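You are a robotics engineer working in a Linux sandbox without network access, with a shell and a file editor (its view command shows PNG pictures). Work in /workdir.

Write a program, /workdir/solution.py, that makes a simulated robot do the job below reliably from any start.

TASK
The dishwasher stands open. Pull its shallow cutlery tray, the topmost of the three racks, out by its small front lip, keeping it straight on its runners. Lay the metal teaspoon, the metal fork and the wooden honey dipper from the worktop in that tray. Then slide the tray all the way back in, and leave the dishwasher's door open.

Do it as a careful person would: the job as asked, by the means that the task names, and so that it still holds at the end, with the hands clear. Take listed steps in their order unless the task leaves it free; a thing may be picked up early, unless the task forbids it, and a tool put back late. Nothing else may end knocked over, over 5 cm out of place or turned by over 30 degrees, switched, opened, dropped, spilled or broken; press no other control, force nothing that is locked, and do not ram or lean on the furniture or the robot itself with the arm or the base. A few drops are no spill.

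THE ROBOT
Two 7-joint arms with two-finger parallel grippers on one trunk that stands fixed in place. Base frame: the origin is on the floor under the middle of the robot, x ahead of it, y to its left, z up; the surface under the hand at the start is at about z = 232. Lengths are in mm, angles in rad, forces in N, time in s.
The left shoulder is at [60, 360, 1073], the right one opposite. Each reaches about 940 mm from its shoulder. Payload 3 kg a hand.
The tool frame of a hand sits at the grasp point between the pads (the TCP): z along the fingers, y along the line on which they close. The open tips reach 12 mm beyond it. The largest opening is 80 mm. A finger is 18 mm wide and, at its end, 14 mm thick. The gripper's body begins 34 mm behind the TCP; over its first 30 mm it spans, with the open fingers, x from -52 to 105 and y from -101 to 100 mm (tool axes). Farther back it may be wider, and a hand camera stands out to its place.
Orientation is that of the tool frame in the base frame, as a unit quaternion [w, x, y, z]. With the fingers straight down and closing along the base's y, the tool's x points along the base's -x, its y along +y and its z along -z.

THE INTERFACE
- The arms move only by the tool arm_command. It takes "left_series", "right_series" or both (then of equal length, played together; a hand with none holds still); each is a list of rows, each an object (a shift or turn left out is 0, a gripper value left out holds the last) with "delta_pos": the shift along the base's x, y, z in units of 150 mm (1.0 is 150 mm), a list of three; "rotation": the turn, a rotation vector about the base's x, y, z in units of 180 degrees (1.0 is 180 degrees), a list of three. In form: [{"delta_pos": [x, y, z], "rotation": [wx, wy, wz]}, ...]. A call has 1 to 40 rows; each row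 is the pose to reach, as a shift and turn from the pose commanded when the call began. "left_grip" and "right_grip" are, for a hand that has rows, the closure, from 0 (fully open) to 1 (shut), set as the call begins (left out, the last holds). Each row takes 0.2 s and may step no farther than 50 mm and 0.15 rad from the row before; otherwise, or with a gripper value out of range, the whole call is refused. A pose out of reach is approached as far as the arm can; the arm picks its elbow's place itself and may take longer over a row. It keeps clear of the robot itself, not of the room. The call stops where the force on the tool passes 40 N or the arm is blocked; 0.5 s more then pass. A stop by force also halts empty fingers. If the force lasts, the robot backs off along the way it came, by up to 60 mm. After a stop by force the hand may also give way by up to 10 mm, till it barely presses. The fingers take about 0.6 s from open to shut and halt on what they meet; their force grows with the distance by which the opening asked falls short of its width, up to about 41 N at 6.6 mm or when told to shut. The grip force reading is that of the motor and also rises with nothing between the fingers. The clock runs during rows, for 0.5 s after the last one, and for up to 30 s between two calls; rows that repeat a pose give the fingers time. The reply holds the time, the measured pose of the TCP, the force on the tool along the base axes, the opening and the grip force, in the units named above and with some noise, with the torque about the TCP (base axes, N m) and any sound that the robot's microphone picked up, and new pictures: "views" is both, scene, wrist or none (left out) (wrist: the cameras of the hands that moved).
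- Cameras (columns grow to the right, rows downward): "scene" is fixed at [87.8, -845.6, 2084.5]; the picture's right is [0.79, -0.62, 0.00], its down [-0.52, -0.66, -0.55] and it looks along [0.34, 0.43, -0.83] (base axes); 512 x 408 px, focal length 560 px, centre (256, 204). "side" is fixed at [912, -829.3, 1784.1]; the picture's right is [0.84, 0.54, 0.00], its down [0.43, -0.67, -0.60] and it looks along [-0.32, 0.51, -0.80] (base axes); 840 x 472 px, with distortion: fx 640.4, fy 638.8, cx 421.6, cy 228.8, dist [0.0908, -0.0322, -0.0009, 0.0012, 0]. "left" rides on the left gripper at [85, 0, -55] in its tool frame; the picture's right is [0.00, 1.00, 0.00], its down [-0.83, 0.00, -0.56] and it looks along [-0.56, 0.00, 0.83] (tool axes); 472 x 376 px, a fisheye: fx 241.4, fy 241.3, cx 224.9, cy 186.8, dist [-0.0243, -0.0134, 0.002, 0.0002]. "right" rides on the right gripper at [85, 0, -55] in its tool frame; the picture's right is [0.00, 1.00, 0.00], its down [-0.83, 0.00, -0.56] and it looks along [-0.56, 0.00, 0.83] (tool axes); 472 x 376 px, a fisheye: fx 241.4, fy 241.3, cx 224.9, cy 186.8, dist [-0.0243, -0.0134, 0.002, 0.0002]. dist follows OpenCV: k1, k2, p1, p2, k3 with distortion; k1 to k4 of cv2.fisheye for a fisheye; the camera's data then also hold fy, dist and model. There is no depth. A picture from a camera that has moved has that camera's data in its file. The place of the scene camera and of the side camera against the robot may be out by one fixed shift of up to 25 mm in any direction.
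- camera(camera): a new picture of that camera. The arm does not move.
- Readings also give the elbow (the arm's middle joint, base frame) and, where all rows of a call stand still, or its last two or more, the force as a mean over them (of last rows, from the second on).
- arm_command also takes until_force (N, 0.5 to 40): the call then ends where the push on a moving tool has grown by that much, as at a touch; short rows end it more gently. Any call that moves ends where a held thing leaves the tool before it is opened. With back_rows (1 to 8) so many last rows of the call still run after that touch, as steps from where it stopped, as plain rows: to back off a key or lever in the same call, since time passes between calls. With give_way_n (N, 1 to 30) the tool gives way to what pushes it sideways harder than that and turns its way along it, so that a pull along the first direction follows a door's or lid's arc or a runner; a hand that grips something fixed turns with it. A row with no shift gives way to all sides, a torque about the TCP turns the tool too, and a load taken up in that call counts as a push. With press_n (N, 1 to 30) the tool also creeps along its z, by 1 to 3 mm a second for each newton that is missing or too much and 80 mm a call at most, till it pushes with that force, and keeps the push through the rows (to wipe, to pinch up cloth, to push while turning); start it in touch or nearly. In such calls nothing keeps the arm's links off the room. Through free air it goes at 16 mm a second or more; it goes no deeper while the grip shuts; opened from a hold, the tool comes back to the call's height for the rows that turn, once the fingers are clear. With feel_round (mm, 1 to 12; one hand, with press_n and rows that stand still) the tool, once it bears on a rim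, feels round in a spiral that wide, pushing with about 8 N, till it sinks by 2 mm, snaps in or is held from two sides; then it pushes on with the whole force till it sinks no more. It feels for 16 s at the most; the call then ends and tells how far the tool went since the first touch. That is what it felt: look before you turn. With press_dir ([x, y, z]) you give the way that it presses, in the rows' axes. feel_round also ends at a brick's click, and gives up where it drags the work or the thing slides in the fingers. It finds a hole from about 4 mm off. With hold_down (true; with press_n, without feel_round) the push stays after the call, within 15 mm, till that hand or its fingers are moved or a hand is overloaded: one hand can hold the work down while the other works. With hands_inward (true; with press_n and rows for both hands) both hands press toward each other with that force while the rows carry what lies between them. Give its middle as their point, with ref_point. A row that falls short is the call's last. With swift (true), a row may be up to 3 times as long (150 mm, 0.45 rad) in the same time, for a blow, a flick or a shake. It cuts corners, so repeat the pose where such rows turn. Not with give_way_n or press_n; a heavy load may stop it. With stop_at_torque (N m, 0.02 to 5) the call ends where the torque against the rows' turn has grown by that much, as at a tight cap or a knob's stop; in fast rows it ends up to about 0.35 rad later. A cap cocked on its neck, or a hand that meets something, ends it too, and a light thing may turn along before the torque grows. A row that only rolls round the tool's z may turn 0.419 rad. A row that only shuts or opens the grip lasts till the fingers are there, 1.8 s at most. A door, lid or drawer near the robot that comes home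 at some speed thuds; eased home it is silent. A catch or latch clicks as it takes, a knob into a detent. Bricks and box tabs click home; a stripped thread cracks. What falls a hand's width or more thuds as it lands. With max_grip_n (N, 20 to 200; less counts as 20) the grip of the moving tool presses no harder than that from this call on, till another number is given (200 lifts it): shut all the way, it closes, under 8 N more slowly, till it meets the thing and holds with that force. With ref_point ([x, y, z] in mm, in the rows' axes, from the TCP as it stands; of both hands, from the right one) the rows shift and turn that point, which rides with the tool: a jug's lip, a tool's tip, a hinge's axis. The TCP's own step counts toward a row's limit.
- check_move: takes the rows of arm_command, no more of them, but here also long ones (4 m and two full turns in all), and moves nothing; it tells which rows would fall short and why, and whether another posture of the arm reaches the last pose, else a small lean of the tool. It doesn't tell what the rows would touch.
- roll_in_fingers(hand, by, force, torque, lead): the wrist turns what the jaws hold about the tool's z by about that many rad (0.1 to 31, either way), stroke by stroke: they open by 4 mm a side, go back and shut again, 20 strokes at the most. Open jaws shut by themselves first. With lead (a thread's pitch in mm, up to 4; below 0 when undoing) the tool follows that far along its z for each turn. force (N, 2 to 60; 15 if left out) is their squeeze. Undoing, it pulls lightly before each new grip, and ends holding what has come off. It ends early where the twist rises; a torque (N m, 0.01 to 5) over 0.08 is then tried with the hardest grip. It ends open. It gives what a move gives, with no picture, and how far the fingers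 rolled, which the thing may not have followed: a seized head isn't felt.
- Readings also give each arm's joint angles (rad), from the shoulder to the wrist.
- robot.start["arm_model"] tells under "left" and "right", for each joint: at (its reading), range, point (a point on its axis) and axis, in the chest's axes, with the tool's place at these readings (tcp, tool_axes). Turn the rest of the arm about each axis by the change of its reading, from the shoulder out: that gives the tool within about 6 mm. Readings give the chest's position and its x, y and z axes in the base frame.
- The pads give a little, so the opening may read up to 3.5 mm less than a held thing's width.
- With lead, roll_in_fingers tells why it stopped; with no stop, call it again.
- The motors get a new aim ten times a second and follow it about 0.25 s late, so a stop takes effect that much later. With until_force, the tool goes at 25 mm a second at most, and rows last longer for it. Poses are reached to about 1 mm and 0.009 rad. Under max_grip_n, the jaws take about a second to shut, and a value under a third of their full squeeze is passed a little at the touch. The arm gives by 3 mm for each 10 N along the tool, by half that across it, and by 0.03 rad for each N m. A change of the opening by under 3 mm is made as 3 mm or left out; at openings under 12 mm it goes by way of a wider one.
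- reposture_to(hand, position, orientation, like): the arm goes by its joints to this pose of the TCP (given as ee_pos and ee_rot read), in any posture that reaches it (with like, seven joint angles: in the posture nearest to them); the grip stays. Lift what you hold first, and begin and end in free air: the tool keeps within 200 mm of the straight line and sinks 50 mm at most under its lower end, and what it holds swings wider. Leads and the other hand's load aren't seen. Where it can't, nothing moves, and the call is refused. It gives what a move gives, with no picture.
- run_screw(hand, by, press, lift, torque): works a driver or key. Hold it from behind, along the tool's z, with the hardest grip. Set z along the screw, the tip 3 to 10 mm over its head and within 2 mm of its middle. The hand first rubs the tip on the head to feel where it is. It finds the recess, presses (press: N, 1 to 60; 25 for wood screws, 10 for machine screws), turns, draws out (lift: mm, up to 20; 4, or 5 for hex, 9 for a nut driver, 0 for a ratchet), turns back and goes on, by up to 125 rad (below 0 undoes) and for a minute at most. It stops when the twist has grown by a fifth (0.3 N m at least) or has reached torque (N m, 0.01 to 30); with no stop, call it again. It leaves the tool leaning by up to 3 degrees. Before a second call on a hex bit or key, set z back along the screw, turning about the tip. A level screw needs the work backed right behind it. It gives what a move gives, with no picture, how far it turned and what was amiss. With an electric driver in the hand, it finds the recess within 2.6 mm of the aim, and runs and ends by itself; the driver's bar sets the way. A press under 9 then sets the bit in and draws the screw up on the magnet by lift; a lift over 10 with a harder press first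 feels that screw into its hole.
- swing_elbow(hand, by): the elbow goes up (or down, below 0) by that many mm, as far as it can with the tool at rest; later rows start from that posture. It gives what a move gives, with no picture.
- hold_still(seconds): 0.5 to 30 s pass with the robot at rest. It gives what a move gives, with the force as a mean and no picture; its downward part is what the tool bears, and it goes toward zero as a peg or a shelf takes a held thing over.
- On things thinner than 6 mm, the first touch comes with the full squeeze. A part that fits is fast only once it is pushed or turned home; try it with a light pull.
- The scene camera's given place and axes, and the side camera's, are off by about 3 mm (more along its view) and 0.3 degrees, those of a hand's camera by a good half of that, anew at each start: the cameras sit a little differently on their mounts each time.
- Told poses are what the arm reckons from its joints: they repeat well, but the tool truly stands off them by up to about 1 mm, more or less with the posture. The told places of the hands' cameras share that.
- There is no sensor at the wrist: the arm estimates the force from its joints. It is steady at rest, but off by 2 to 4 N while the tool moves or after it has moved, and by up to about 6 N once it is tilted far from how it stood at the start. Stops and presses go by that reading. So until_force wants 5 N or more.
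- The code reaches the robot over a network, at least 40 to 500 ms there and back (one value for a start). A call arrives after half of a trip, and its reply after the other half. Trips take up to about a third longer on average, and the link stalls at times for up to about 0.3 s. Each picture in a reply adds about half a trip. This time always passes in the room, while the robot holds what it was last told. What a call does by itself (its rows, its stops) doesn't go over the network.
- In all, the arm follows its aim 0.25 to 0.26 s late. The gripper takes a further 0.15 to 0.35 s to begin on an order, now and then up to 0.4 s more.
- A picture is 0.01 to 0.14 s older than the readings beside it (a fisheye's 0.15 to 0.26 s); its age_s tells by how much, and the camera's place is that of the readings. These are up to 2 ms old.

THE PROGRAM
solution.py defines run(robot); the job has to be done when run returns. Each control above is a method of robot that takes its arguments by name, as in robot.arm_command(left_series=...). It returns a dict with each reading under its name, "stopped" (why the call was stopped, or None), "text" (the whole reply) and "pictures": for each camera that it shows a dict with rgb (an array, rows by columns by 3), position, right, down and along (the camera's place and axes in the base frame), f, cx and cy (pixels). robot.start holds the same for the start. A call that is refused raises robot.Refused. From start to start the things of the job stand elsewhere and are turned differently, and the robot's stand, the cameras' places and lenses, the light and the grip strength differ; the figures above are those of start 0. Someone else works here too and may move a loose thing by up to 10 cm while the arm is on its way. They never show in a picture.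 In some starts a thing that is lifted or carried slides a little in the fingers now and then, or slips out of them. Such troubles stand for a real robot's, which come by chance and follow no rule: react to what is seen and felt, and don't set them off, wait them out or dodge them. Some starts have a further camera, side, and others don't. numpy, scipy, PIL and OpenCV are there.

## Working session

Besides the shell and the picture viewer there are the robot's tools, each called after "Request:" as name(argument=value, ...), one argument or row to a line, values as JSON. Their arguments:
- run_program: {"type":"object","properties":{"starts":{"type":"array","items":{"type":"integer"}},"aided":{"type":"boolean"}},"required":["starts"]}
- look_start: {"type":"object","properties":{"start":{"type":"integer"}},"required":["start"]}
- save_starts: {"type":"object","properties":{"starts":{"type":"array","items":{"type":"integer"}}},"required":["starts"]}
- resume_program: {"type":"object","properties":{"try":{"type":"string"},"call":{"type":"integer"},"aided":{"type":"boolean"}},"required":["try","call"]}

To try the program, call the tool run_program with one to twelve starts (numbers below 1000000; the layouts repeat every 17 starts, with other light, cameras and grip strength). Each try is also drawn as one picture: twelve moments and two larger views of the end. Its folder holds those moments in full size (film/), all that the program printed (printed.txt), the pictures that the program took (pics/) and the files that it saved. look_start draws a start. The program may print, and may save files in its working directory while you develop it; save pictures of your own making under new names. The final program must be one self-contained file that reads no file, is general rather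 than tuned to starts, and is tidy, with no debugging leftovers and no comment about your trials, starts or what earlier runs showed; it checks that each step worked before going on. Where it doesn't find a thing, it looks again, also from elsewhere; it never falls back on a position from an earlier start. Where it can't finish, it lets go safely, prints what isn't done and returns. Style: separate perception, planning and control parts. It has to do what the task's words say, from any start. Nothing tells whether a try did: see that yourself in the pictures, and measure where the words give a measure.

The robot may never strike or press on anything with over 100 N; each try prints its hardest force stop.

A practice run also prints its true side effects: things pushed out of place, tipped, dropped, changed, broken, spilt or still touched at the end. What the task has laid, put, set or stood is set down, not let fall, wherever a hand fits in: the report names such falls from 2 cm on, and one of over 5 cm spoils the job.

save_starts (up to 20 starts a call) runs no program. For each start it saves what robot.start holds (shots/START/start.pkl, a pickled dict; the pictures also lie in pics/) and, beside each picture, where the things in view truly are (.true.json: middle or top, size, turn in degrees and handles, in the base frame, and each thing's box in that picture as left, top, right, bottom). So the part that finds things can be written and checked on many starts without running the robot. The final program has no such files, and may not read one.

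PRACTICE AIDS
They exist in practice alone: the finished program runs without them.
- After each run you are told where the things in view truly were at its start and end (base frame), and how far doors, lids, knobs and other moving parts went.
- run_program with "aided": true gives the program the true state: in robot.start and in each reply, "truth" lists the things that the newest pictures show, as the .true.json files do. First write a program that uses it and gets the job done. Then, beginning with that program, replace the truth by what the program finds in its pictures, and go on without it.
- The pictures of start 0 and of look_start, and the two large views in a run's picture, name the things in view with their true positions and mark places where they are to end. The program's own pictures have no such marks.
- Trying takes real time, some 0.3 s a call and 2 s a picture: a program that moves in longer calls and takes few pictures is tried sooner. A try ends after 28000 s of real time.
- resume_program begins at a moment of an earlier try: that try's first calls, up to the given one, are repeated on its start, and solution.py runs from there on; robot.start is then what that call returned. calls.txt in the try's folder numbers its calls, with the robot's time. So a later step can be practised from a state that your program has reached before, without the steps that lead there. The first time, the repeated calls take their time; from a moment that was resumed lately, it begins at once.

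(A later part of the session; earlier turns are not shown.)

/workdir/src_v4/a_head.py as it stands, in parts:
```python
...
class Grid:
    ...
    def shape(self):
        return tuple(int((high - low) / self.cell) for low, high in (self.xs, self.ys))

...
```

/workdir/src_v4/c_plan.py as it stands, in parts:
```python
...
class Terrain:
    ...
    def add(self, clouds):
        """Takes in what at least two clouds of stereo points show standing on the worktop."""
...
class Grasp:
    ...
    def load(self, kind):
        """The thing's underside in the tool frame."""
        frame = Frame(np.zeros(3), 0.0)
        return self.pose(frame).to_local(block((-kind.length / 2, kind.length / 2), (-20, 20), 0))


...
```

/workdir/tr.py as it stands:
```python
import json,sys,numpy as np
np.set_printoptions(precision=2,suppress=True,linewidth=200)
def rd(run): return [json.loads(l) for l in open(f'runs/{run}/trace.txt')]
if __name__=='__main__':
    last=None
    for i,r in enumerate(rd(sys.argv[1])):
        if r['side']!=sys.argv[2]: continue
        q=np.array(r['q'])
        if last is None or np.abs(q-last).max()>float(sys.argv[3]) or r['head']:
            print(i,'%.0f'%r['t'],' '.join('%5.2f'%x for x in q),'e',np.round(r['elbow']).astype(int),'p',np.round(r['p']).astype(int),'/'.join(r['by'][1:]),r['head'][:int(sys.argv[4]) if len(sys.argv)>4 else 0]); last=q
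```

View /workdir/view/a.png

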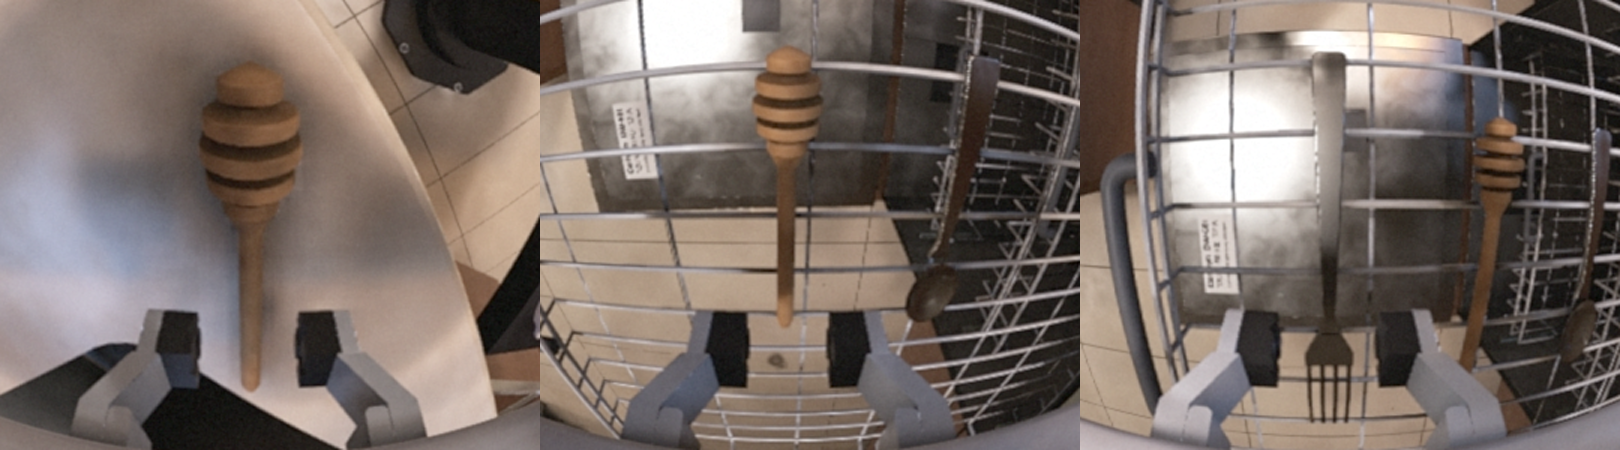

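Request:
run_program(
  starts=[150,151,152,155,161,162,163,164],
)

```text
start 150: the program ran to its end; ended at 281 s after 108 calls; force stops 0; side effects: none; picture: runs/032_start150/film.png
truly, at the start (base frame, mm): teaspoon middle [751.0, 93.0, 901.0], turned 2.0 degrees; table fork middle [700.0, 177.0, 901.0], turned 45.0 degrees; honey dipper middle [593.0, 180.0, 909.0], turned -130.0 degrees
truly, at the end (base frame, mm): dishwasher cutlery rack middle [934.0, -195.0, 734.0], slid to 0.0 (shut 0.0, open 420.0); teaspoon middle [861.0, -228.0, 739.0], turned 135.0 degrees; table fork middle [809.0, -283.0, 739.0], turned 135.0 degrees; honey dipper middle [916.0, -178.0, 747.0], turned 135.0 degrees
truly, parts that move: drill direction switch slides from -5 (shut) to 5 (open) mm: 5 at the start, 5 to 5 on the way, 5 at the end; dishwasher upper rack slides from 0 (shut) to 420 (open) mm: 0 at the start, 0 to 0 on the way, 0 at the end; dishwasher cutlery rack slides from 0 (shut) to 420 (open) mm: 0 at the start, 0 to 420 on the way, 0 at the end; upper spray arm turns from 0 (shut) to 360 (open) degrees: 0 at the start, 0 to 0 on the way, 0 at the end; drill battery catch turns from 0 (shut) to 10 (open) degrees: -0 at the start, -0 to -0 on the way, -0 at the end; drill trigger slides from 0 (shut) to 8 (open) mm: -0 at the start, -0 to -0 on the way, -0 at the end; drill chuck turns from 0 (shut) to 360 (open) degrees: 0 at the start, 0 to 0 on the way, 0 at the end

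start 151: the program ran to its end; ended at 305 s after 126 calls; force stops 0; side effects: none; picture: runs/032_start151/film.png
truly, at the start (base frame, mm): teaspoon middle [771.0, 78.0, 901.0], turned 45.0 degrees; table fork middle [830.0, 355.0, 901.0], turned -138.0 degrees; honey dipper middle [655.0, 131.0, 909.0], turned 37.0 degrees; panel clip middle [914.0, 61.0, 903.0], turned 5.0 degrees; dishwasher filter middle [990.0, 260.0, 956.0], turned -33.0 degrees; stubby orange screwdriver middle [981.0, -45.0, 908.0], turned -37.0 degrees
truly, at the end (base frame, mm): dishwasher cutlery rack middle [969.0, -230.0, 734.0], slid to 0.0 (shut 0.0, open 420.0); teaspoon middle [904.0, -269.0, 739.0], turned 135.0 degrees; table fork middle [851.0, -319.0, 739.0], turned 135.0 degrees; honey dipper middle [957.0, -216.0, 747.0], turned -45.0 degrees; kitchen tap spout middle [595.0, 821.0, 1203.0], turned to -46.0 degrees (shut -52.0, open 42.0)
truly, parts that move: kitchen tap spout turns from -52 (shut) to 42 (open) degrees: -46 at the start, -46 to -46 on the way, -46 at the end; dishwasher cutlery rack slides from 0 (shut) to 420 (open) mm: 0 at the start, 0 to 420 on the way, 0 at the end; dishwasher upper rack slides from 0 (shut) to 420 (open) mm: 0 at the start, 0 to 0 on the way, 0 at the end; upper spray arm turns from 0 (shut) to 360 (open) degrees: 0 at the start, 0 to 0 on the way, 0 at the end; drill battery catch turns from 0 (shut) to 10 (open) degrees: -0 at the start, -0 to -0 on the way, -0 at the end; drill chuck turns from 0 (shut) to 360 (open) degrees: 0 at the start, 0 to 0 on the way, 0 at the end; tap lever turns from 0 (shut) to 60 (open) degrees: -0 at the start, -0 to -0 on the way, -0 at the end

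start 152: the program ran to its end; ended at 335 s after 132 calls; force stops 0; side effects: none; picture: runs/032_start152/film.png
truly, at the start (base frame, mm): teaspoon middle [703.0, 61.0, 901.0], turned -107.0 degrees; table fork middle [665.0, 212.0, 901.0], turned 45.0 degrees; honey dipper middle [642.0, 263.0, 909.0], turned 52.0 degrees; torx screw middle [754.0, 17.0, 901.0], turned 34.0 degrees; panel clip middle [843.0, 132.0, 903.0], turned 5.0 degrees; torx screw middle [854.0, 74.0, 901.0], turned 106.0 degrees; stubby orange screwdriver middle [910.0, 26.0, 908.0], turned -37.0 degrees; dishwasher filter middle [919.0, 331.0, 956.0], turned -33.0 degrees
truly, at the end (base frame, mm): dishwasher cutlery rack middle [898.0, -159.0, 734.0], slid to 0.0 (shut 0.0, open 420.0); teaspoon middle [882.0, -137.0, 739.0], turned 135.0 degrees; table fork middle [834.0, -194.0, 739.0], turned 135.0 degrees; honey dipper middle [780.0, -247.0, 747.0], turned 135.0 degrees
truly, parts that move: drill direction switch slides from -5 (shut) to 5 (open) mm: 5 at the start, 5 to 5 on the way, 5 at the end; dishwasher upper rack slides from 0 (shut) to 420 (open) mm: 0 at the start, 0 to 0 on the way, 0 at the end; dishwasher cutlery rack slides from 0 (shut) to 420 (open) mm: 0 at the start, 0 to 420 on the way, 0 at the end; upper spray arm turns from 0 (shut) to 360 (open) degrees: 0 at the start, 0 to 0 on the way, -0 at the end; drill battery catch turns from 0 (shut) to 10 (open) degrees: -0 at the start, -0 to -0 on the way, -0 at the end; drill chuck turns from 0 (shut) to 360 (open) degrees: 0 at the start, 0 to 0 on the way, 0 at the end; drill trigger slides from 0 (shut) to 8 (open) mm: -0 at the start, -0 to -0 on the way, -0 at the end

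start 155: the program ran to its end; ended at 380 s after 164 calls; force stops 0; side effects: none; picture: runs/032_start155/film.png
truly, at the start (base frame, mm): dishwasher cutlery rack middle [934.0, -195.0, 734.0], slid to 0.0 (shut 0.0, open 420.0); teaspoon middle [735.0, 55.0, 901.0], turned 27.0 degrees; table fork middle [605.0, 125.0, 901.0], turned 138.0 degrees; honey dipper middle [770.0, 261.0, 909.0], turned -50.0 degrees; panel clip middle [878.0, 96.0, 903.0], turned 5.0 degrees; dishwasher filter middle [955.0, 295.0, 956.0], turned -33.0 degrees
truly, at the end (base frame, mm): dishwasher cutlery rack middle [934.0, -195.0, 734.0], slid to 0.0 (shut 0.0, open 420.0); teaspoon middle [918.0, -175.0, 739.0], turned -45.0 degrees; table fork middle [867.0, -229.0, 739.0], turned 135.0 degrees; honey dipper middle [809.0, -279.0, 747.0], turned -45.0 degrees
truly, parts that move: dishwasher cutlery rack slides from 0 (shut) to 420 (open) mm: 0 at the start, 0 to 420 on the way, 0 at the end; dishwasher upper rack slides from 0 (shut) to 420 (open) mm: 0 at the start, 0 to 0 on the way, 0 at the end; upper spray arm turns from 0 (shut) to 360 (open) degrees: 0 at the start, 0 to 0 on the way, 0 at the end; drill battery catch turns from 0 (shut) to 10 (open) degrees: -0 at the start, -0 to -0 on the way, -0 at the end; drill chuck turns from 0 (shut) to 360 (open) degrees: 0 at the start, 0 to 0 on the way, 0 at the end
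Looking again, as the fork is not under the hand.

start 161: the program ran to its end; ended at 252 s after 102 calls; force stops 0; side effects: none; picture: runs/032_start161/film.png
truly, at the start (base frame, mm): dishwasher cutlery rack middle [898.0, -160.0, 734.0], slid to 0.0 (shut 0.0, open 420.0); teaspoon middle [658.0, 120.0, 901.0], turned 46.0 degrees; table fork middle [665.0, 212.0, 901.0], turned 45.0 degrees; honey dipper middle [605.0, 233.0, 909.0], turned -130.0 degrees; panel clip middle [843.0, 132.0, 903.0], turned 5.0 degrees; stubby orange screwdriver middle [910.0, 25.0, 908.0], turned -37.0 degrees; dishwasher filter middle [919.0, 330.0, 956.0], turned -33.0 degrees; driver bit middle [895.0, -7.0, 900.0], turned -17.0 degrees
truly, at the end (base frame, mm): dishwasher cutlery rack middle [601.0, -456.0, 734.0], slid to 420.0 (shut 0.0, open 420.0); teaspoon middle [585.0, -438.0, 739.0], turned -46.0 degrees; dishwasher cutlery basket top [602.0, -455.0, 735.0], turned -45.0 degrees; table fork middle [479.0, -544.0, 739.0], turned 134.0 degrees; honey dipper middle [534.0, -493.0, 747.0], turned 135.0 degrees
truly, parts that move: dishwasher cutlery rack slides from 0 (shut) to 420 (open) mm: 0 at the start, 0 to 420 on the way, 420 at the end; drill direction switch slides from -5 (shut) to 5 (open) mm: 5 at the start, 5 to 5 on the way, 5 at the end; drill trigger slides from 0 (shut) to 8 (open) mm: -0 at the start, -0 to -0 on the way, -0 at the end; dishwasher upper rack slides from 0 (shut) to 420 (open) mm: 0 at the start, 0 to 0 on the way, 0 at the end; upper spray arm turns from 0 (shut) to 360 (open) degrees: 0 at the start, 0 to 0 on the way, -0 at the end; drill chuck turns from 0 (shut) to 360 (open) degrees: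 0 at the start, 0 to 0 on the way, 0 at the end; drill battery catch turns from 0 (shut) to 10 (open) degrees: -0 at the start, -0 to -0 on the way, -0 at the end
Stopped, as the right hand did not get where it was sent: stopped in row 17 (right hand): the arm was blocked; the commanded pose is now the measured one.
Not done: sliding the tray all the way in.

start 162: the program ran to its end; ended at 333 s after 131 calls; force stops 0; side effects: none; picture: runs/032_start162/film.png
truly, at the start (base frame, mm): dishwasher cutlery rack middle [898.0, -159.0, 734.0], slid to 0.0 (shut 0.0, open 420.0); teaspoon middle [690.0, 88.0, 901.0], turned 162.0 degrees; table fork middle [665.0, 212.0, 901.0], turned 45.0 degrees; honey dipper middle [578.0, 255.0, 909.0], turned -146.0 degrees; panel clip middle [843.0, 132.0, 903.0], turned 5.0 degrees; stubby orange screwdriver middle [910.0, 26.0, 908.0], turned -37.0 degrees; driver bit middle [895.0, -7.0, 900.0], turned -17.0 degrees; drill chuck middle [1013.0, -56.0, 1097.0], turned to 0.0 degrees (shut 0.0, open 360.0); dishwasher filter middle [919.0, 331.0, 956.0], turned -33.0 degrees; drill trigger middle [988.0, -118.0, 1051.0], slid to -0.0 (shut 0.0, open 8.0)
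truly, at the end (base frame, mm): dishwasher cutlery rack middle [898.0, -159.0, 734.0], slid to 0.0 (shut 0.0, open 420.0); teaspoon middle [884.0, -142.0, 739.0], turned 135.0 degrees; table fork middle [826.0, -192.0, 739.0], turned 135.0 degrees; honey dipper middle [776.0, -249.0, 747.0], turned 135.0 degrees
truly, parts that move: dishwasher cutlery rack slides from 0 (shut) to 420 (open) mm: 0 at the start, 0 to 420 on the way, 0 at the end; drill chuck turns from 0 (shut) to 360 (open) degrees: 0 at the start, 0 to 0 on the way, 0 at the end; drill trigger slides from 0 (shut) to 8 (open) mm: -0 at the start, -0 to -0 on the way, -0 at the end; dishwasher upper rack slides from 0 (shut) to 420 (open) mm: 0 at the start, 0 to 0 on the way, 0 at the end; upper spray arm turns from 0 (shut) to 360 (open) degrees: 0 at the start, 0 to 0 on the way, 0 at the end; drill battery catch turns from 0 (shut) to 10 (open) degrees: -0 at the start, -0 to -0 on the way, -0 at the end

start 163: the program ran to its end; ended at 362 s after 145 calls; force stops 0; side effects: none; picture: runs/032_start163/film.png
truly, at the start (base frame, mm): teaspoon middle [684.0, 143.0, 901.0], turned 43.0 degrees; table fork middle [665.0, 212.0, 901.0], turned 45.0 degrees; honey dipper middle [672.0, 326.0, 909.0], turned -128.0 degrees; panel clip middle [843.0, 132.0, 903.0], turned 5.0 degrees; dishwasher filter middle [919.0, 330.0, 956.0], turned -33.0 degrees
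truly, at the end (base frame, mm): dishwasher cutlery rack middle [898.0, -159.0, 734.0], slid to 0.0 (shut 0.0, open 420.0); teaspoon middle [886.0, -143.0, 739.0], turned -46.0 degrees; table fork middle [834.0, -196.0, 739.0], turned 135.0 degrees; honey dipper middle [782.0, -252.0, 747.0], turned -46.0 degrees
truly, parts that move: dishwasher cutlery rack slides from 0 (shut) to 420 (open) mm: 0 at the start, 0 to 420 on the way, 0 at the end; dishwasher upper rack slides from 0 (shut) to 420 (open) mm: 0 at the start, 0 to 0 on the way, 0 at the end; upper spray arm turns from 0 (shut) to 360 (open) degrees: 0 at the start, 0 to 0 on the way, 0 at the end; drill chuck turns from 0 (shut) to 360 (open) degrees: 0 at the start, 0 to 0 on the way, 0 at the end; drill trigger slides from 0 (shut) to 8 (open) mm: -0 at the start, -0 to -0 on the way, -0 at the end; drill battery catch turns from 0 (shut) to 10 (open) degrees: -0 at the start, -0 to -0 on the way, -0 at the end
Looking again, as the teaspoon is not under the hand.

start 164: the program ran to its end; ended at 290 s after 111 calls; force stops 0; side effects: door screw was pushed out of place; picture: runs/032_start164/film.png
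truly, at the start (base frame, mm): dishwasher cutlery rack middle [934.0, -195.0, 734.0], slid to 0.0 (shut 0.0, open 420.0); teaspoon middle [721.0, 57.0, 901.0], turned 92.0 degrees; table fork middle [688.0, 156.0, 901.0], turned 42.0 degrees; honey dipper middle [610.0, 192.0, 909.0], turned 13.0 degrees; torx screw middle [789.0, -19.0, 901.0], turned 34.0 degrees; panel clip middle [878.0, 96.0, 903.0], turned 5.0 degrees; dishwasher filter middle [955.0, 295.0, 956.0], turned -33.0 degrees; stubby orange screwdriver middle [946.0, -10.0, 908.0], turned -37.0 degrees; driver bit middle [931.0, -42.0, 900.0], turned -17.0 degrees
truly, at the end (base frame, mm): dishwasher cutlery rack middle [934.0, -195.0, 734.0], slid to 0.0 (shut 0.0, open 420.0); teaspoon middle [914.0, -176.0, 739.0], turned 135.0 degrees; table fork middle [807.0, -283.0, 739.0], turned 135.0 degrees; honey dipper middle [859.0, -226.0, 747.0], turned -46.0 degrees
truly, parts that move: dishwasher cutlery rack slides from 0 (shut) to 420 (open) mm: 0 at the start, 0 to 420 on the way, 0 at the end; drill direction switch slides from -5 (shut) to 5 (open) mm: 5 at the start, 5 to 5 on the way, 5 at the end; dishwasher upper rack slides from 0 (shut) to 420 (open) mm: 0 at the start, 0 to 0 on the way, 0 at the end; upper spray arm turns from 0 (shut) to 360 (open) degrees: 0 at the start, 0 to 0 on the way, 0 at the end; drill chuck turns from 0 (shut) to 360 (open) degrees: 0 at the start, 0 to 0 on the way, 0 at the end; drill battery catch turns from 0 (shut) to 10 (open) degrees: -0 at the start, -0 to -0 on the way, -0 at the end
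```

View /workdir/runs/032_start161/film.png

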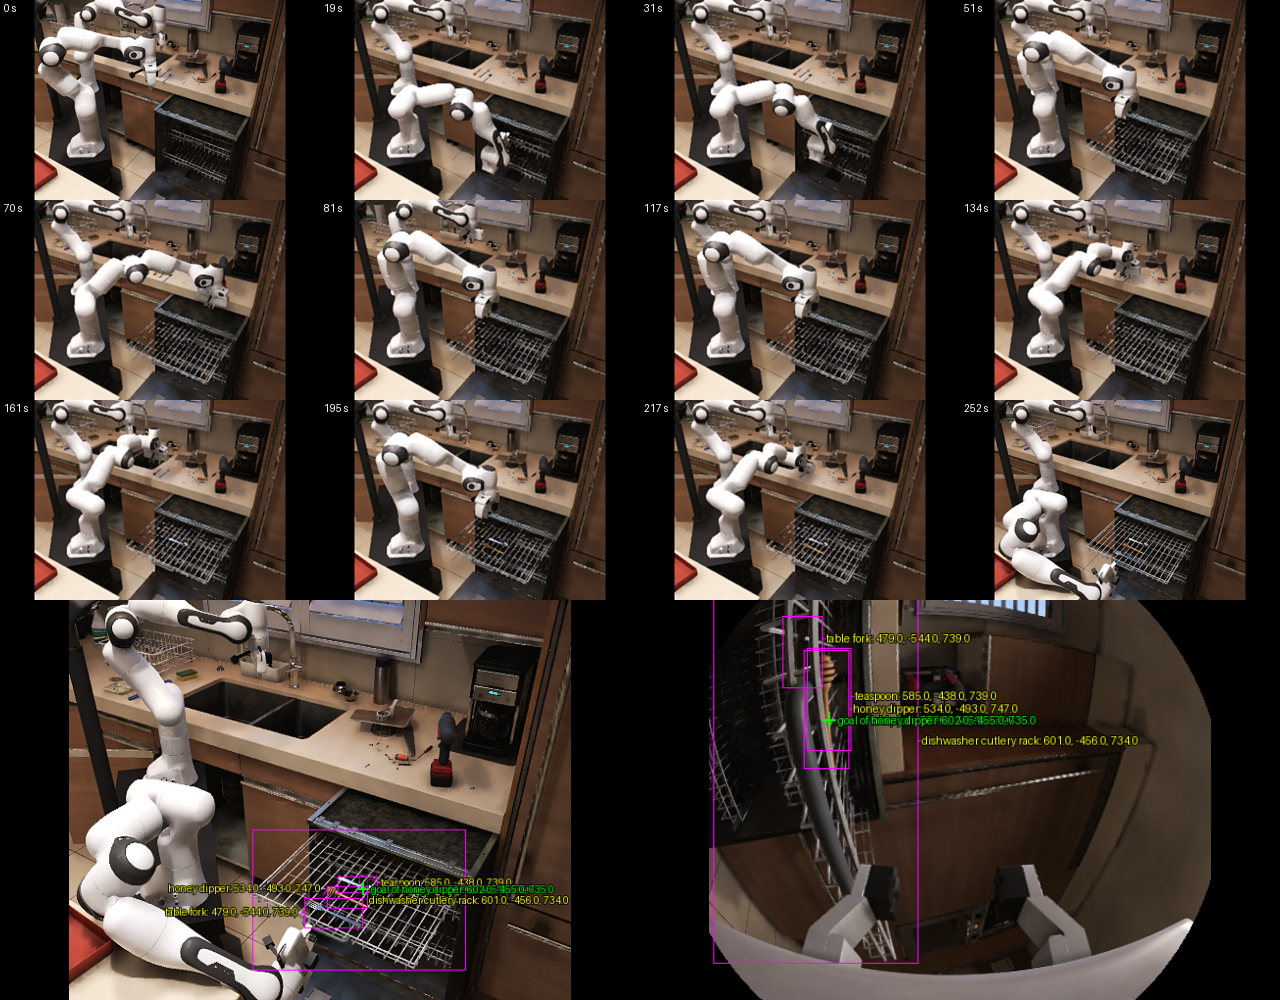

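View /workdir/runs/032_start164/film.png

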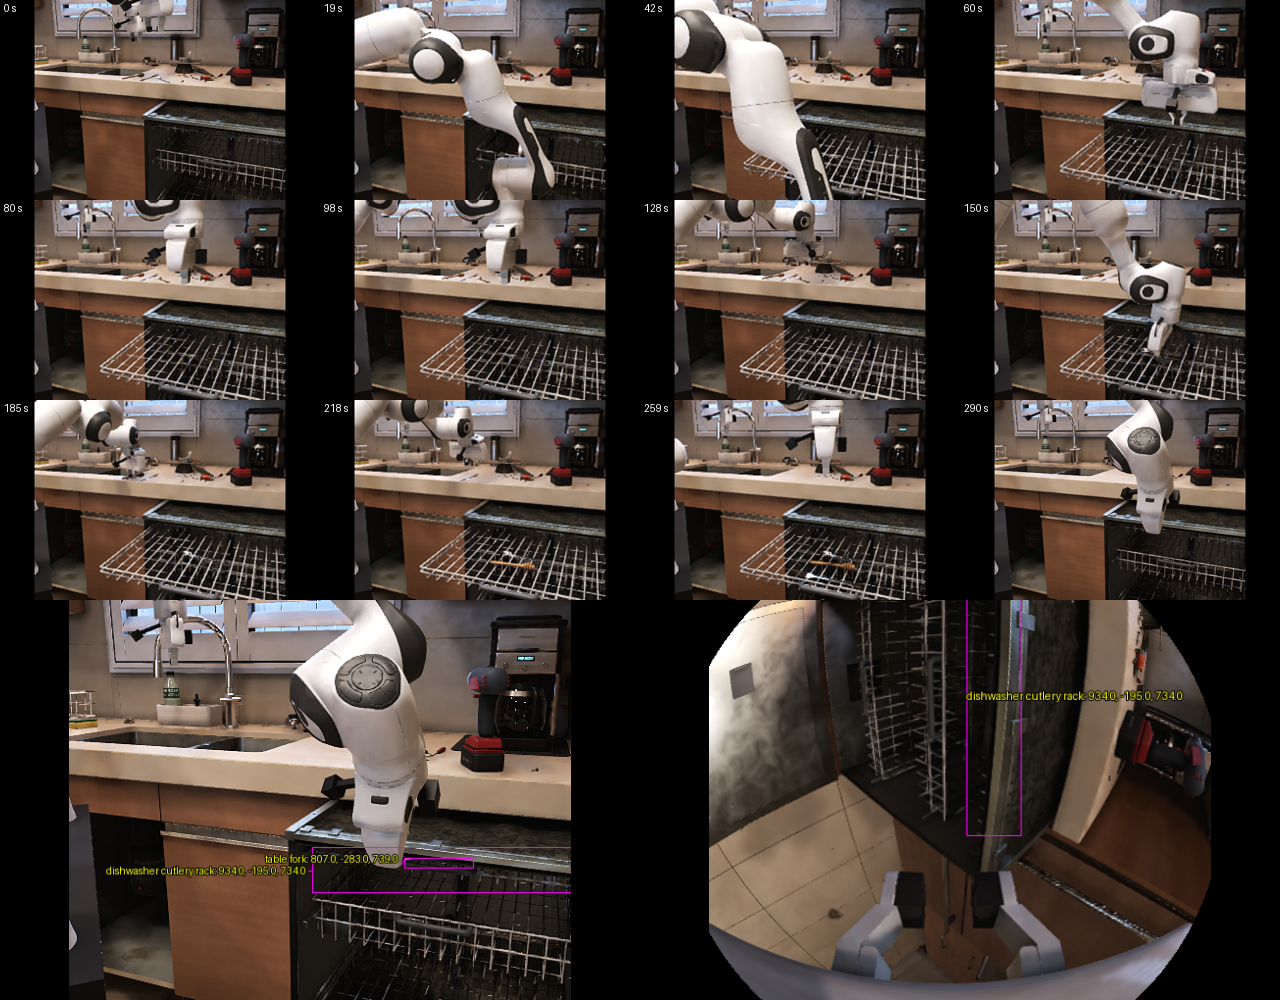

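```bash
cd /workdir; tail -8 runs/032_start161/calls.txt; grep -c . runs/032_start161/calls.txt; grep -v arm_command runs/032_start161/calls.txt; grep -l "door screw" shots/*/pics/*.true.json | head; cat st.py
```

```text
95 238.8 s arm_command
96 240.0 s arm_command
97 241.4 s arm_command
98 242.2 s arm_command
99 245.3 s arm_command
100 246.4 s arm_command
101 251.1 s arm_command
102 252.2 s arm_command
102
import sys,glob,re,numpy as np
from tr import rd
for d in sorted(glob.glob(f'runs/{sys.argv[1]}_start*'),key=lambda d:int(d.split('start')[1])):
    L=open(d+'/log.txt').read().split('\n'); T=rd(d[5:]); s=int(d.split('start')[1])
    print(f'== {s} (L{s%17})', ' '.join('%s:%s'%(l.split()[1][:2],re.search(r's([\d.]+) p',l)[1][1:]) if l.startswith('seen') else '|about' for l in L if l.startswith(('seen','about'))))
    print('  ','; '.join(l[5:].replace('honey dipper','dip').replace('teaspoon','sp').replace('right','R').replace('left','L') for l in L if l.startswith('move')))
    for l in L:
        if l.startswith(('TROUBLE','repost','out of','truth')): print('   ',l[:150])
    if not any(l.startswith("down True") for l in L): continue
    P=[float(re.search(r' p(-?[\d.]+)',l)[1]) for l in L if l.startswith('again')]
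    q=np.array([r['q'] for r in T]); dn=[float(l.split()[2]) for l in L if l.startswith(('down True','set True'))]
    print('   minp',np.sort(P)[:3],'touch %.1f..%.1f'%(min(dn),max(dn)),'|q3|max %.2f q6min %.2f'%(np.abs(q[:,2]).max(),q[:,5].min()),'fmax %.0f'%max(np.linalg.norm(r['f']) for r in T))
```

```bash
cd /workdir && python - <<'EOF'
import cv2,numpy as np,glob
fs=sorted(glob.glob('runs/032_start164/film/*.png')); print(cv2.imread(fs[0]).shape)
ims=[]
for f in [fs[i] for i in (0,5,7,8,10,11)]:
    im=cv2.imread(f); h,w=im.shape[:2]
    im=im[int(.30*h):int(.66*h),int(.3*w):]
    im=cv2.resize(im,None,fx=2.1,fy=2.1,interpolation=cv2.INTER_CUBIC); cv2.putText(im,f.split('/')[-1],(0,14),0,.5,(0,255,255)); ims.append(im)
cv2.imwrite('view/a.png',np.vstack([np.hstack(ims[i:i+2]) for i in (0,2,4)]))
EOF
cat tr.py; grep -h '"name"' shots/*/pics/*.true.json | head -0; python - <<'EOF'
import json,glob,collections
N=collections.defaultdict(set)
for f in glob.glob('/workdir/shots/11/pics/*.true.json'):
    for t in json.load(open(f))['things']: N[t['name']].add(tuple(round(v) for v in t.get('centre',t.get('top',[0]))))
for k,v in N.items(): print(k,sorted(v))
EOF
cat > /tmp/probe.py <<'EOF'
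def run(robot):
    for k in ('right_ee_pos','right_ee_rot','right_joint angles','right_elbow','right_ft_force'): print(k, robot.start[k])
    print(robot.start['text'][:300])
EOF
```

```text
(400, 640, 3)
import json,sys,numpy as np
np.set_printoptions(precision=2,suppress=True,linewidth=200)
def rd(run): return [json.loads(l) for l in open(f'runs/{run}/trace.txt')]
if __name__=='__main__':
    last=None
    for i,r in enumerate(rd(sys.argv[1])):
        if r['side']!=sys.argv[2]: continue
        q=np.array(r['q'])
        if last is None or np.abs(q-last).max()>float(sys.argv[3]) or r['head']:
            print(i,'%.0f'%r['t'],' '.join('%5.2f'%x for x in q),'e',np.round(r['elbow']).astype(int),'p',np.round(r['p']).astype(int),'/'.join(r['by'][1:]),r['head'][:int(sys.argv[4]) if len(sys.argv)>4 else 0]); last=q
dishwasher cutlery rack [(934, -195, 734)]
teaspoon [(721, 58, 901)]
table fork [(688, 157, 901)]
honey dipper [(609, 193, 909)]
```

View /workdir/view/a.png

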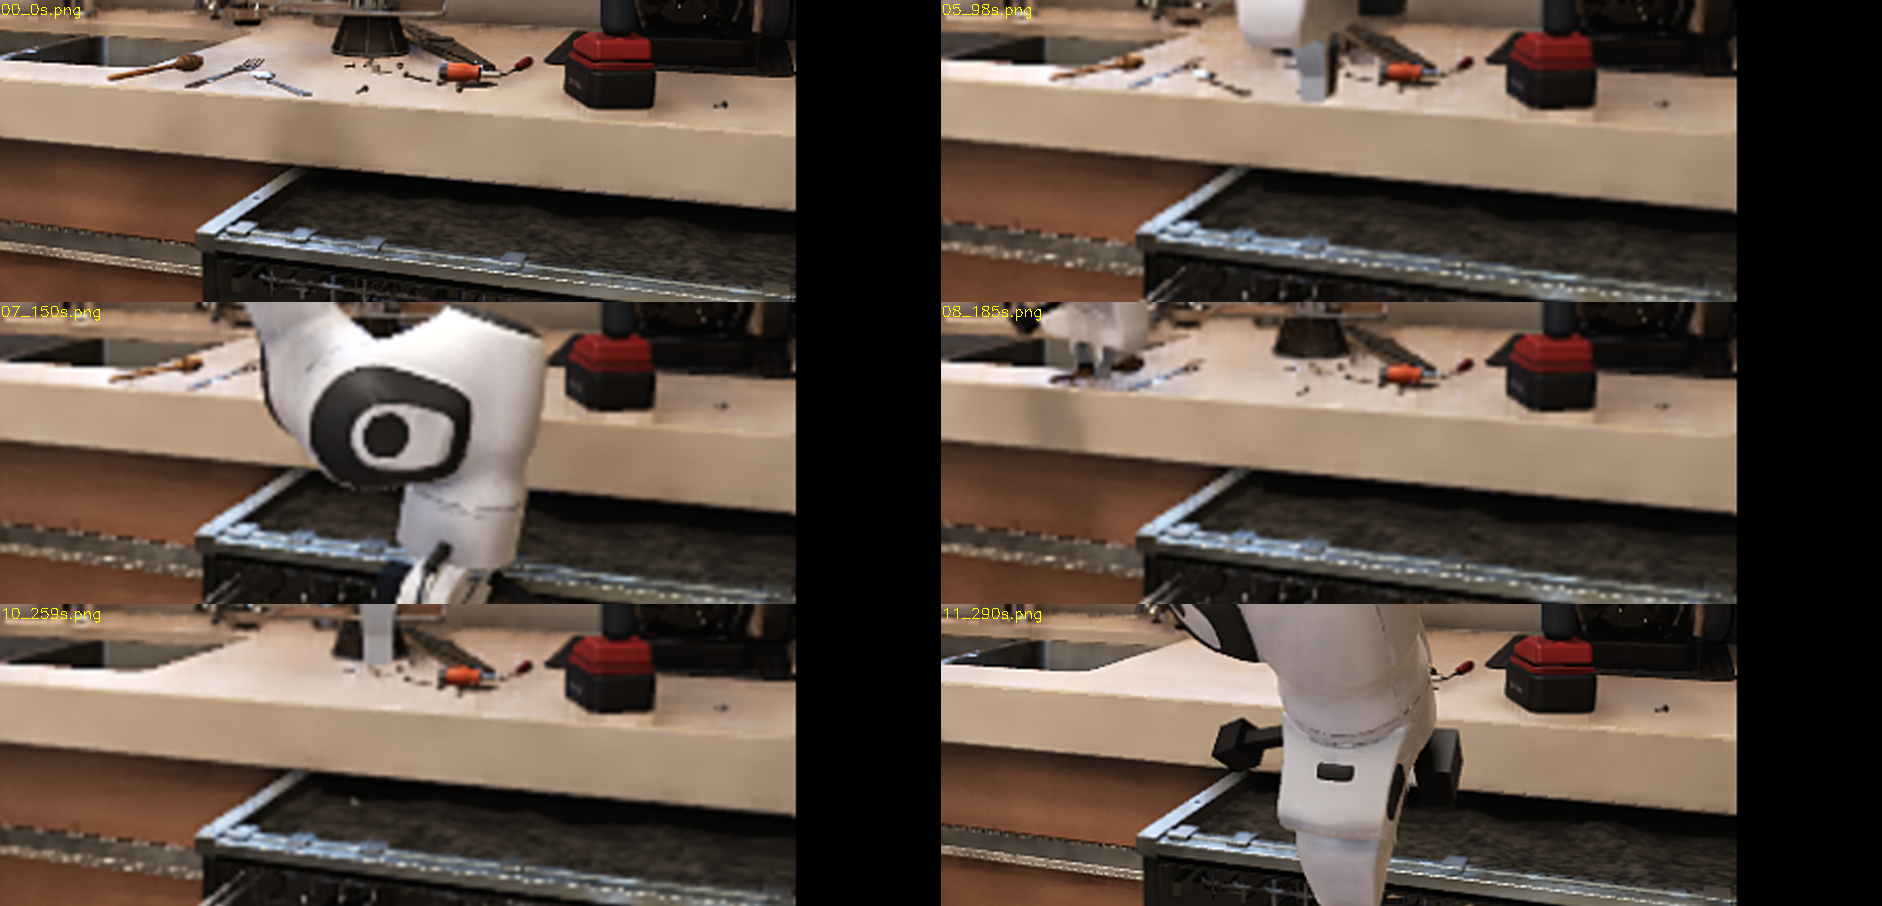

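```bash
cd /workdir && awk '$2>178 && $2<250 {printf "%s:%s ", $1,$2}' runs/032_start164/calls.txt; echo; python - <<'EOF'
import json,glob,numpy as np
for f in sorted(glob.glob('/workdir/runs/032_start164/pics/*_right.json'))[8:]:
    c=json.load(open(f)); p=np.array(c['position']); a=(p[0]+p[1])/2**.5-240; b=(p[1]-p[0])/2**.5+798
    print(f[-14:-11], round(a),round(b),round(p[2]), end=' | ')
EOF
cat > /tmp/probe.py <<'EOF'
import numpy as np
def run(robot):
    for k in ('right_ee_pos','right_ee_rot','right_joint angles','right_elbow','right_ft_force'): print(k, np.round(robot.start[k],2))
    print(robot.start['text'][:200])
    print(np.round(robot.start.get('arm_model',{}).get('right',{}).get('range',[]),2).tolist())
    r=robot.camera(camera='scene')
EOF
cp /tmp/probe.py solution.py
```

```text
67:178.8 68:179.8 69:180.9 70:185.1 71:186.7 72:188.0 73:195.7 74:197.1 75:199.4 76:200.8 77:202.6 78:204.3 79:205.4 80:206.7 81:207.6 82:210.2 83:212.1 84:217.4 85:218.3 86:219.4 87:224.1 88:225.1 89:229.3 90:231.1 91:232.4 92:241.9 93:243.9 94:247.3 95:248.7 
043 -40 -80 995 | 064 246 263 1027 | 068 248 265 974 | 081 -140 -60 851 | 087 246 549 1047 | 090 247 551 985 | 106 -213 119 862 | 110 256 425 1004 | 114 257 429 963 | 126 -290 -70 840 | 
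```

Request:
resume_program(
  try="032_start161",
  call=101,
  aided=true,
)

```text
start 161: the program ran to its end; ended at 251 s after 1 calls; force stops 0; side effects: none; picture: runs/033_start161/film.png
truly, at the start (base frame, mm): dishwasher cutlery rack middle [898.0, -160.0, 734.0], slid to 0.0 (shut 0.0, open 420.0); teaspoon middle [658.0, 120.0, 901.0], turned 46.0 degrees; table fork middle [665.0, 212.0, 901.0], turned 45.0 degrees; honey dipper middle [605.0, 233.0, 909.0], turned -130.0 degrees; panel clip middle [843.0, 132.0, 903.0], turned 5.0 degrees; stubby orange screwdriver middle [910.0, 25.0, 908.0], turned -37.0 degrees; dishwasher filter middle [919.0, 330.0, 956.0], turned -33.0 degrees; driver bit middle [895.0, -7.0, 900.0], turned -17.0 degrees
truly, at the end (base frame, mm): dishwasher cutlery rack middle [601.0, -456.0, 734.0], slid to 420.0 (shut 0.0, open 420.0); teaspoon middle [585.0, -438.0, 739.0], turned -46.0 degrees; dishwasher cutlery basket top [602.0, -455.0, 735.0], turned -45.0 degrees; table fork middle [479.0, -544.0, 739.0], turned 134.0 degrees; honey dipper middle [534.0, -493.0, 747.0], turned 135.0 degrees
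truly, parts that move: dishwasher cutlery rack slides from 0 (shut) to 420 (open) mm: 0 at the start, 0 to 420 on the way, 420 at the end; drill direction switch slides from -5 (shut) to 5 (open) mm: 5 at the start, 5 to 5 on the way, 5 at the end; drill trigger slides from 0 (shut) to 8 (open) mm: -0 at the start, -0 to -0 on the way, -0 at the end; dishwasher upper rack slides from 0 (shut) to 420 (open) mm: 0 at the start, 0 to 0 on the way, 0 at the end; upper spray arm turns from 0 (shut) to 360 (open) degrees: 0 at the start, 0 to 0 on the way, 0 at the end; drill chuck turns from 0 (shut) to 360 (open) degrees: 0 at the start, 0 to 0 on the way, 0 at the end
right_ee_pos [ 392.  -663.7  811. ]
right_ee_rot [0.31 0.22 0.54 0.75]
right_joint angles [ 1.01 -1.38 -2.31  2.01  0.54  1.38 -0.94]
right_elbow [ -59. -664. 1080.]
right_ft_force [ 3.4  3.3 -4. ]
t: 251.1
left_ee_pos: [420.5, 419.1, 1142.5]
left_ee_rot: [0.0, 0.003, 1.0, -0.002]
left_ft_force: [-1.2, -1.0, -0.7]
left_ft_torque: [0.19, -0.14, -0.09]
left_width: 0.0
left_finger_force: 15.7
left_
[[-2.86, 2.86], [-1.73, 1.73], [-2.86, 2.86], [0.1, 3.04], [-2.86, 2.86], [-0.58, 3.12], [-3.65, 2.08]]
```

```bash
cd /workdir && cp solution_f3.py solution.py && python - <<'EOF'
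from tr import *
import glob
for d in sorted(glob.glob('runs/02[47]_start*')):
    s=int(d.split('start')[1]); L=s%17
    T=[r for r in rd(d[5:]) if r['side']=='right']
    i=[k for k,r in enumerate(T) if 'shut' in r['by']]
    if not i: continue
    if L not in (6,8,9,10,16) and s not in (55,58): continue
    for tag,r in (('rest',T[i[0]-1]),('lip ',T[i[0]])):
        print(s,'L%d'%L,tag,' '.join('%5.2f'%x for x in r['q']),np.round(r['elbow']).astype(int),np.round(r['p']).astype(int))
EOF
python tr.py 027_start60 right 0.25 | head -14; cat kin.py | head -40
```

```text
55 L4 rest -0.12 -0.06 -0.23  2.31 -0.02  0.90  0.45 [ 118 -386 1393] [ 531 -531 1010]
55 L4 lip  -0.98  1.28 -0.22  1.60  1.46  2.18 -1.31 [ 227 -641 1087] [ 430 -692  738]
57 L6 rest -0.38 -0.21  0.08  2.47  0.02  0.88  0.47 [  76 -359 1399] [ 492 -493 1011]
57 L6 lip  -1.01  1.21 -0.20  1.76  1.34  2.15 -1.44 [ 218 -644 1108] [ 393 -653  740]
59 L8 rest -0.17 -0.19 -0.14  2.45 -0.04  0.88  0.50 [  79 -375 1399] [ 497 -499 1010]
59 L8 lip  -0.92  1.24 -0.29  1.74  1.42  2.22 -1.44 [ 238 -633 1100] [ 395 -658  738]
67 L16 rest -0.10 -0.19 -0.20  2.45 -0.05  0.88  0.52 [  78 -378 1399] [ 498 -498 1011]
67 L16 lip  -0.88  1.25 -0.33  1.74  1.44  2.26 -1.45 [ 246 -628 1097] [ 396 -657  739]
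55 L4 rest -0.23 -0.06 -0.12  2.30 -0.01  0.90  0.45 [ 118 -384 1393] [ 531 -532 1012]
55 L4 lip  -1.06  1.26 -0.13  1.61  1.39  2.11 -1.31 [ 210 -649 1092] [ 429 -690  739]
57 L6 rest -0.13 -0.22 -0.17  2.48 -0.04  0.88  0.53 [  70 -375 1399] [ 490 -492 1012]
57 L6 lip  -0.86  1.25 -0.35  1.76  1.45  2.27 -1.47 [ 250 -624 1099] [ 394 -653  741]
58 L7 rest -0.19 -0.06 -0.17  2.30 -0.01  0.89  0.43 [ 120 -385 1393] [ 534 -535 1010]
58 L7 lip  -1.04  1.26 -0.14  1.60  1.40  2.12 -1.30 [ 213 -648 1090] [ 432 -692  740]
60 L9 rest -0.17 -0.20 -0.13  2.46 -0.03  0.87  0.51 [  77 -374 1399] [ 496 -495 1010]
60 L9 lip  -0.89  1.25 -0.32  1.73  1.43  2.25 -1.44 [ 244 -629 1097] [ 396 -656  739]
61 L10 rest -0.35 -0.19  0.04  2.45  0.01  0.88  0.48 [  81 -364 1399] [ 496 -498 1010]
61 L10 lip  -1.02  1.23 -0.19  1.73  1.33  2.15 -1.43 [ 217 -645 1103] [ 397 -658  738]
1 6  0.09 -0.01 -0.15  2.08 -0.00  1.07 -0.84 e [ 140 -365 1390] p [ 603 -390 1070] travel/travel 
3 11 -0.11  0.13 -0.29  2.42  1.31  0.77 -0.68 e [ 175 -397 1376] p [ 556 -492  920] draw/run 
4 13 -0.36  0.80 -0.11  2.13  1.94  1.56 -1.34 e [ 323 -467 1234] p [ 620 -430  790] _sight/draw 
6 16 -0.41  1.23  0.04  1.74  2.00  1.82 -1.43 e [ 360 -486 1100] p [ 669 -380  726] _sight/draw 
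17 41 -0.79  1.17 -0.29  1.86  1.51  2.19 -1.46 e [ 271 -604 1124] p [ 439 -612  754] run/<module> 
21 53 -0.09 -0.20 -0.21  2.45 -0.06  0.89  0.54 e [  76 -378 1399] p [ 496 -495 1011] draw/run 
22 58 -0.06  0.25 -0.30  2.25  0.11  0.66 -1.22 e [ 212 -394 1360] p [ 566 -552  900] travel/travel 
24 62  0.07  0.04 -0.16  2.52  0.02  0.58 -0.89 e [ 156 -367 1385] p [ 518 -403  900] travel/travel 
26 66  0.31  0.24  0.02  2.12 -0.01  0.79 -0.45 e [ 207 -312 1360] p [ 603 -178  941] travel/travel 
28 70  0.19  0.49 -0.03  1.73  0.02  0.92 -0.62 e [ 278 -320 1313] p [ 716 -249  940] travel/travel 
30 74  0.03  0.77 -0.09  1.25  0.07  1.12 -0.85 e [ 339 -359 1242] p [ 808 -383  942] travel/travel 
32 80 -0.05 -0.20 -0.24  2.45 -0.06  0.88  0.54 e [  76 -381 1399] p [ 496 -496 1011] park/travel 
48 123  0.43  0.14  0.05  1.97 -0.01  1.03 -1.55 e [ 173 -303 1374] p [ 579  -87 1039] travel/travel 
49 126  0.55  0.84  0.12  1.02 -0.09  1.28 -2.17 e [ 303 -200 1221] p [688  86 985] travel/travel 
import numpy as np
from scipy.spatial.transform import Rotation as Rot
def rotv(v): return Rot.from_rotvec(v).as_matrix()
def axrot(a,t):
    Kx=np.array([[0,-a[2],a[1]],[a[2],0,-a[0]],[-a[1],a[0],0]])
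    return np.eye(3)+np.sin(t)*Kx+(1-np.cos(t))*Kx@Kx
class Kin:
    def __init__(s,start,hand):
        m=start['arm_model'][hand]; C=np.array(start['chest axes']).T; o=np.array(start['chest position'])
        s.q0=np.array(m['at']); s.rng=np.array(m['range']); s.pt=np.array(m['point'])@C.T+o
        s.ax=np.array(m['axis'])@C.T; s.ax/=np.linalg.norm(s.ax,axis=1)[:,None]
        s.tcp=C@np.array(m['tcp'])+o; s.R0=C@np.array(m['tool_axes']).T
    def fk(s,q):
        R=np.eye(3); t=np.zeros(3); P=[];Ax=[]
        for i in range(7):
            P.append(R@s.pt[i]+t); Ax.append(R@s.ax[i])
            Ri=axrot(s.ax[i],q[i]-s.q0[i]); t=R@(s.pt[i]-Ri@s.pt[i])+t; R=R@Ri
        return R@s.tcp+t,R@s.R0,np.array(P),np.array(Ax)
    def ik(s,p,R,q,margin=0.08,it=80):
        q=np.array(q,float); lo,hi=s.rng[:,0]+margin,s.rng[:,1]-margin
        for _ in range(it):
            pp,RR,P,Ax=s.fk(q)
            e=np.r_[(p-pp)/300,Rot.from_matrix(R@RR.T).as_rotvec()]
            if np.linalg.norm(e)<1e-3: return q
            J=np.vstack([np.cross(Ax,pp-P).T/300,Ax.T])
            d=J.T@np.linalg.solve(J@J.T+1e-3*np.eye(6),e)
            stuck=((q<=lo)&(d<0))|((q>=hi)&(d>0))
            if stuck.any():
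                J[:,stuck]=0; d=J.T@np.linalg.solve(J@J.T+1e-3*np.eye(6),e)
            q=np.clip(q+d*min(1,0.4/np.abs(d).max()),lo,hi)
        return None
def frame(z,y):
    z=np.array(z,float); z/=np.linalg.norm(z); y=np.array(y,float); y=y-z*(y@z); y/=np.linalg.norm(y)
    return np.column_stack([np.cross(y,z),y,z])
```

```bash
cd /workdir && python - <<'EOF'
import cv2,numpy as np,glob
ims=[]
im=cv2.imread(sorted(glob.glob('runs/032_start164/film/*.png'))[9]); ims.append(cv2.resize(im[60:248,250:486],(472,376),interpolation=cv2.INTER_CUBIC))
for n in ('110','114','126'):
    im=cv2.imread(f'runs/032_start164/pics/{n}_right.png'); ims.append((255*(im/255.)**.8).astype(np.uint8))
cv2.imwrite('view/a.png',np.hstack(ims))
EOF
cat > solution.py <<'EOF'
import numpy as np
def run(robot):
    for k in ('right_ee_pos','right_ee_rot','right_width'): print(k, np.round(robot.start[k],2))
    r=robot.camera(camera='right')
    print([(t['name'],t['centre'],t['yaw'],t['tilt']) for t in r['truth'] if 'fork' in t['name'] or 'screw ' in t['name']+' '])
EOF
```

```text
(no output)
```

Request:
resume_program(
  try="032_start164",
  call=92,
  aided=true,
)

```text
start 164: the program ran to its end; ended at 242 s after 1 calls; force stops 0; side effects: door screw was pushed out of place; table fork is still touched; picture: runs/034_start164/film.png
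truly, at the start (base frame, mm): dishwasher cutlery rack middle [934.0, -195.0, 734.0], slid to 0.0 (shut 0.0, open 420.0); teaspoon middle [721.0, 57.0, 901.0], turned 92.0 degrees; table fork middle [688.0, 156.0, 901.0], turned 42.0 degrees; honey dipper middle [610.0, 192.0, 909.0], turned 13.0 degrees; torx screw middle [789.0, -19.0, 901.0], turned 34.0 degrees; panel clip middle [878.0, 96.0, 903.0], turned 5.0 degrees; dishwasher filter middle [955.0, 295.0, 956.0], turned -33.0 degrees; stubby orange screwdriver middle [946.0, -10.0, 908.0], turned -37.0 degrees; driver bit middle [931.0, -42.0, 900.0], turned -17.0 degrees
truly, at the end (base frame, mm): dishwasher cutlery rack middle [637.0, -492.0, 734.0], slid to 419.9 (shut 0.0, open 420.0); teaspoon middle [617.0, -473.0, 739.0], turned 135.0 degrees; dishwasher cutlery basket top [638.0, -491.0, 735.0], turned -45.0 degrees; table fork middle [511.0, -578.0, 791.0], turned 134.0 degrees; honey dipper middle [562.0, -523.0, 747.0], turned -46.0 degrees
truly, parts that move: dishwasher cutlery rack slides from 0 (shut) to 420 (open) mm: 0 at the start, 0 to 420 on the way, 419.9 at the end; drill direction switch slides from -5 (shut) to 5 (open) mm: 5 at the start, 5 to 5 on the way, 5 at the end; dishwasher upper rack slides from 0 (shut) to 420 (open) mm: 0 at the start, 0 to 0 on the way, 0 at the end; upper spray arm turns from 0 (shut) to 360 (open) degrees: 0 at the start, 0 to 0 on the way, -0 at the end; drill trigger slides from 0 (shut) to 8 (open) mm: -0 at the start, -0 to -0 on the way, -0 at the end
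right_ee_pos [ 512.7 -579.5  800.9]
right_ee_rot [-0.05  0.91 -0.39 -0.12]
right_width 12.9
[('table fork', [511.0, -578.0, 791.0], 134.0, 0)]
```

```bash
cd /workdir && cp solution.py /tmp/probe.py; cp solution_f3.py solution.py; python - <<'EOF'
import cv2,numpy as np,glob
fs=sorted(glob.glob('runs/034_start164/pics/*right.png')); print(fs)
a=cv2.imread('view/a.png'); b=cv2.imread(fs[-1]); b=(255*(b/255.)**.8).astype(np.uint8)
cv2.imwrite('view/a.png',np.hstack([a[:,:944],a[:,1416:],b]))
EOF
```

```text
['runs/034_start164/pics/121_right.png']
```

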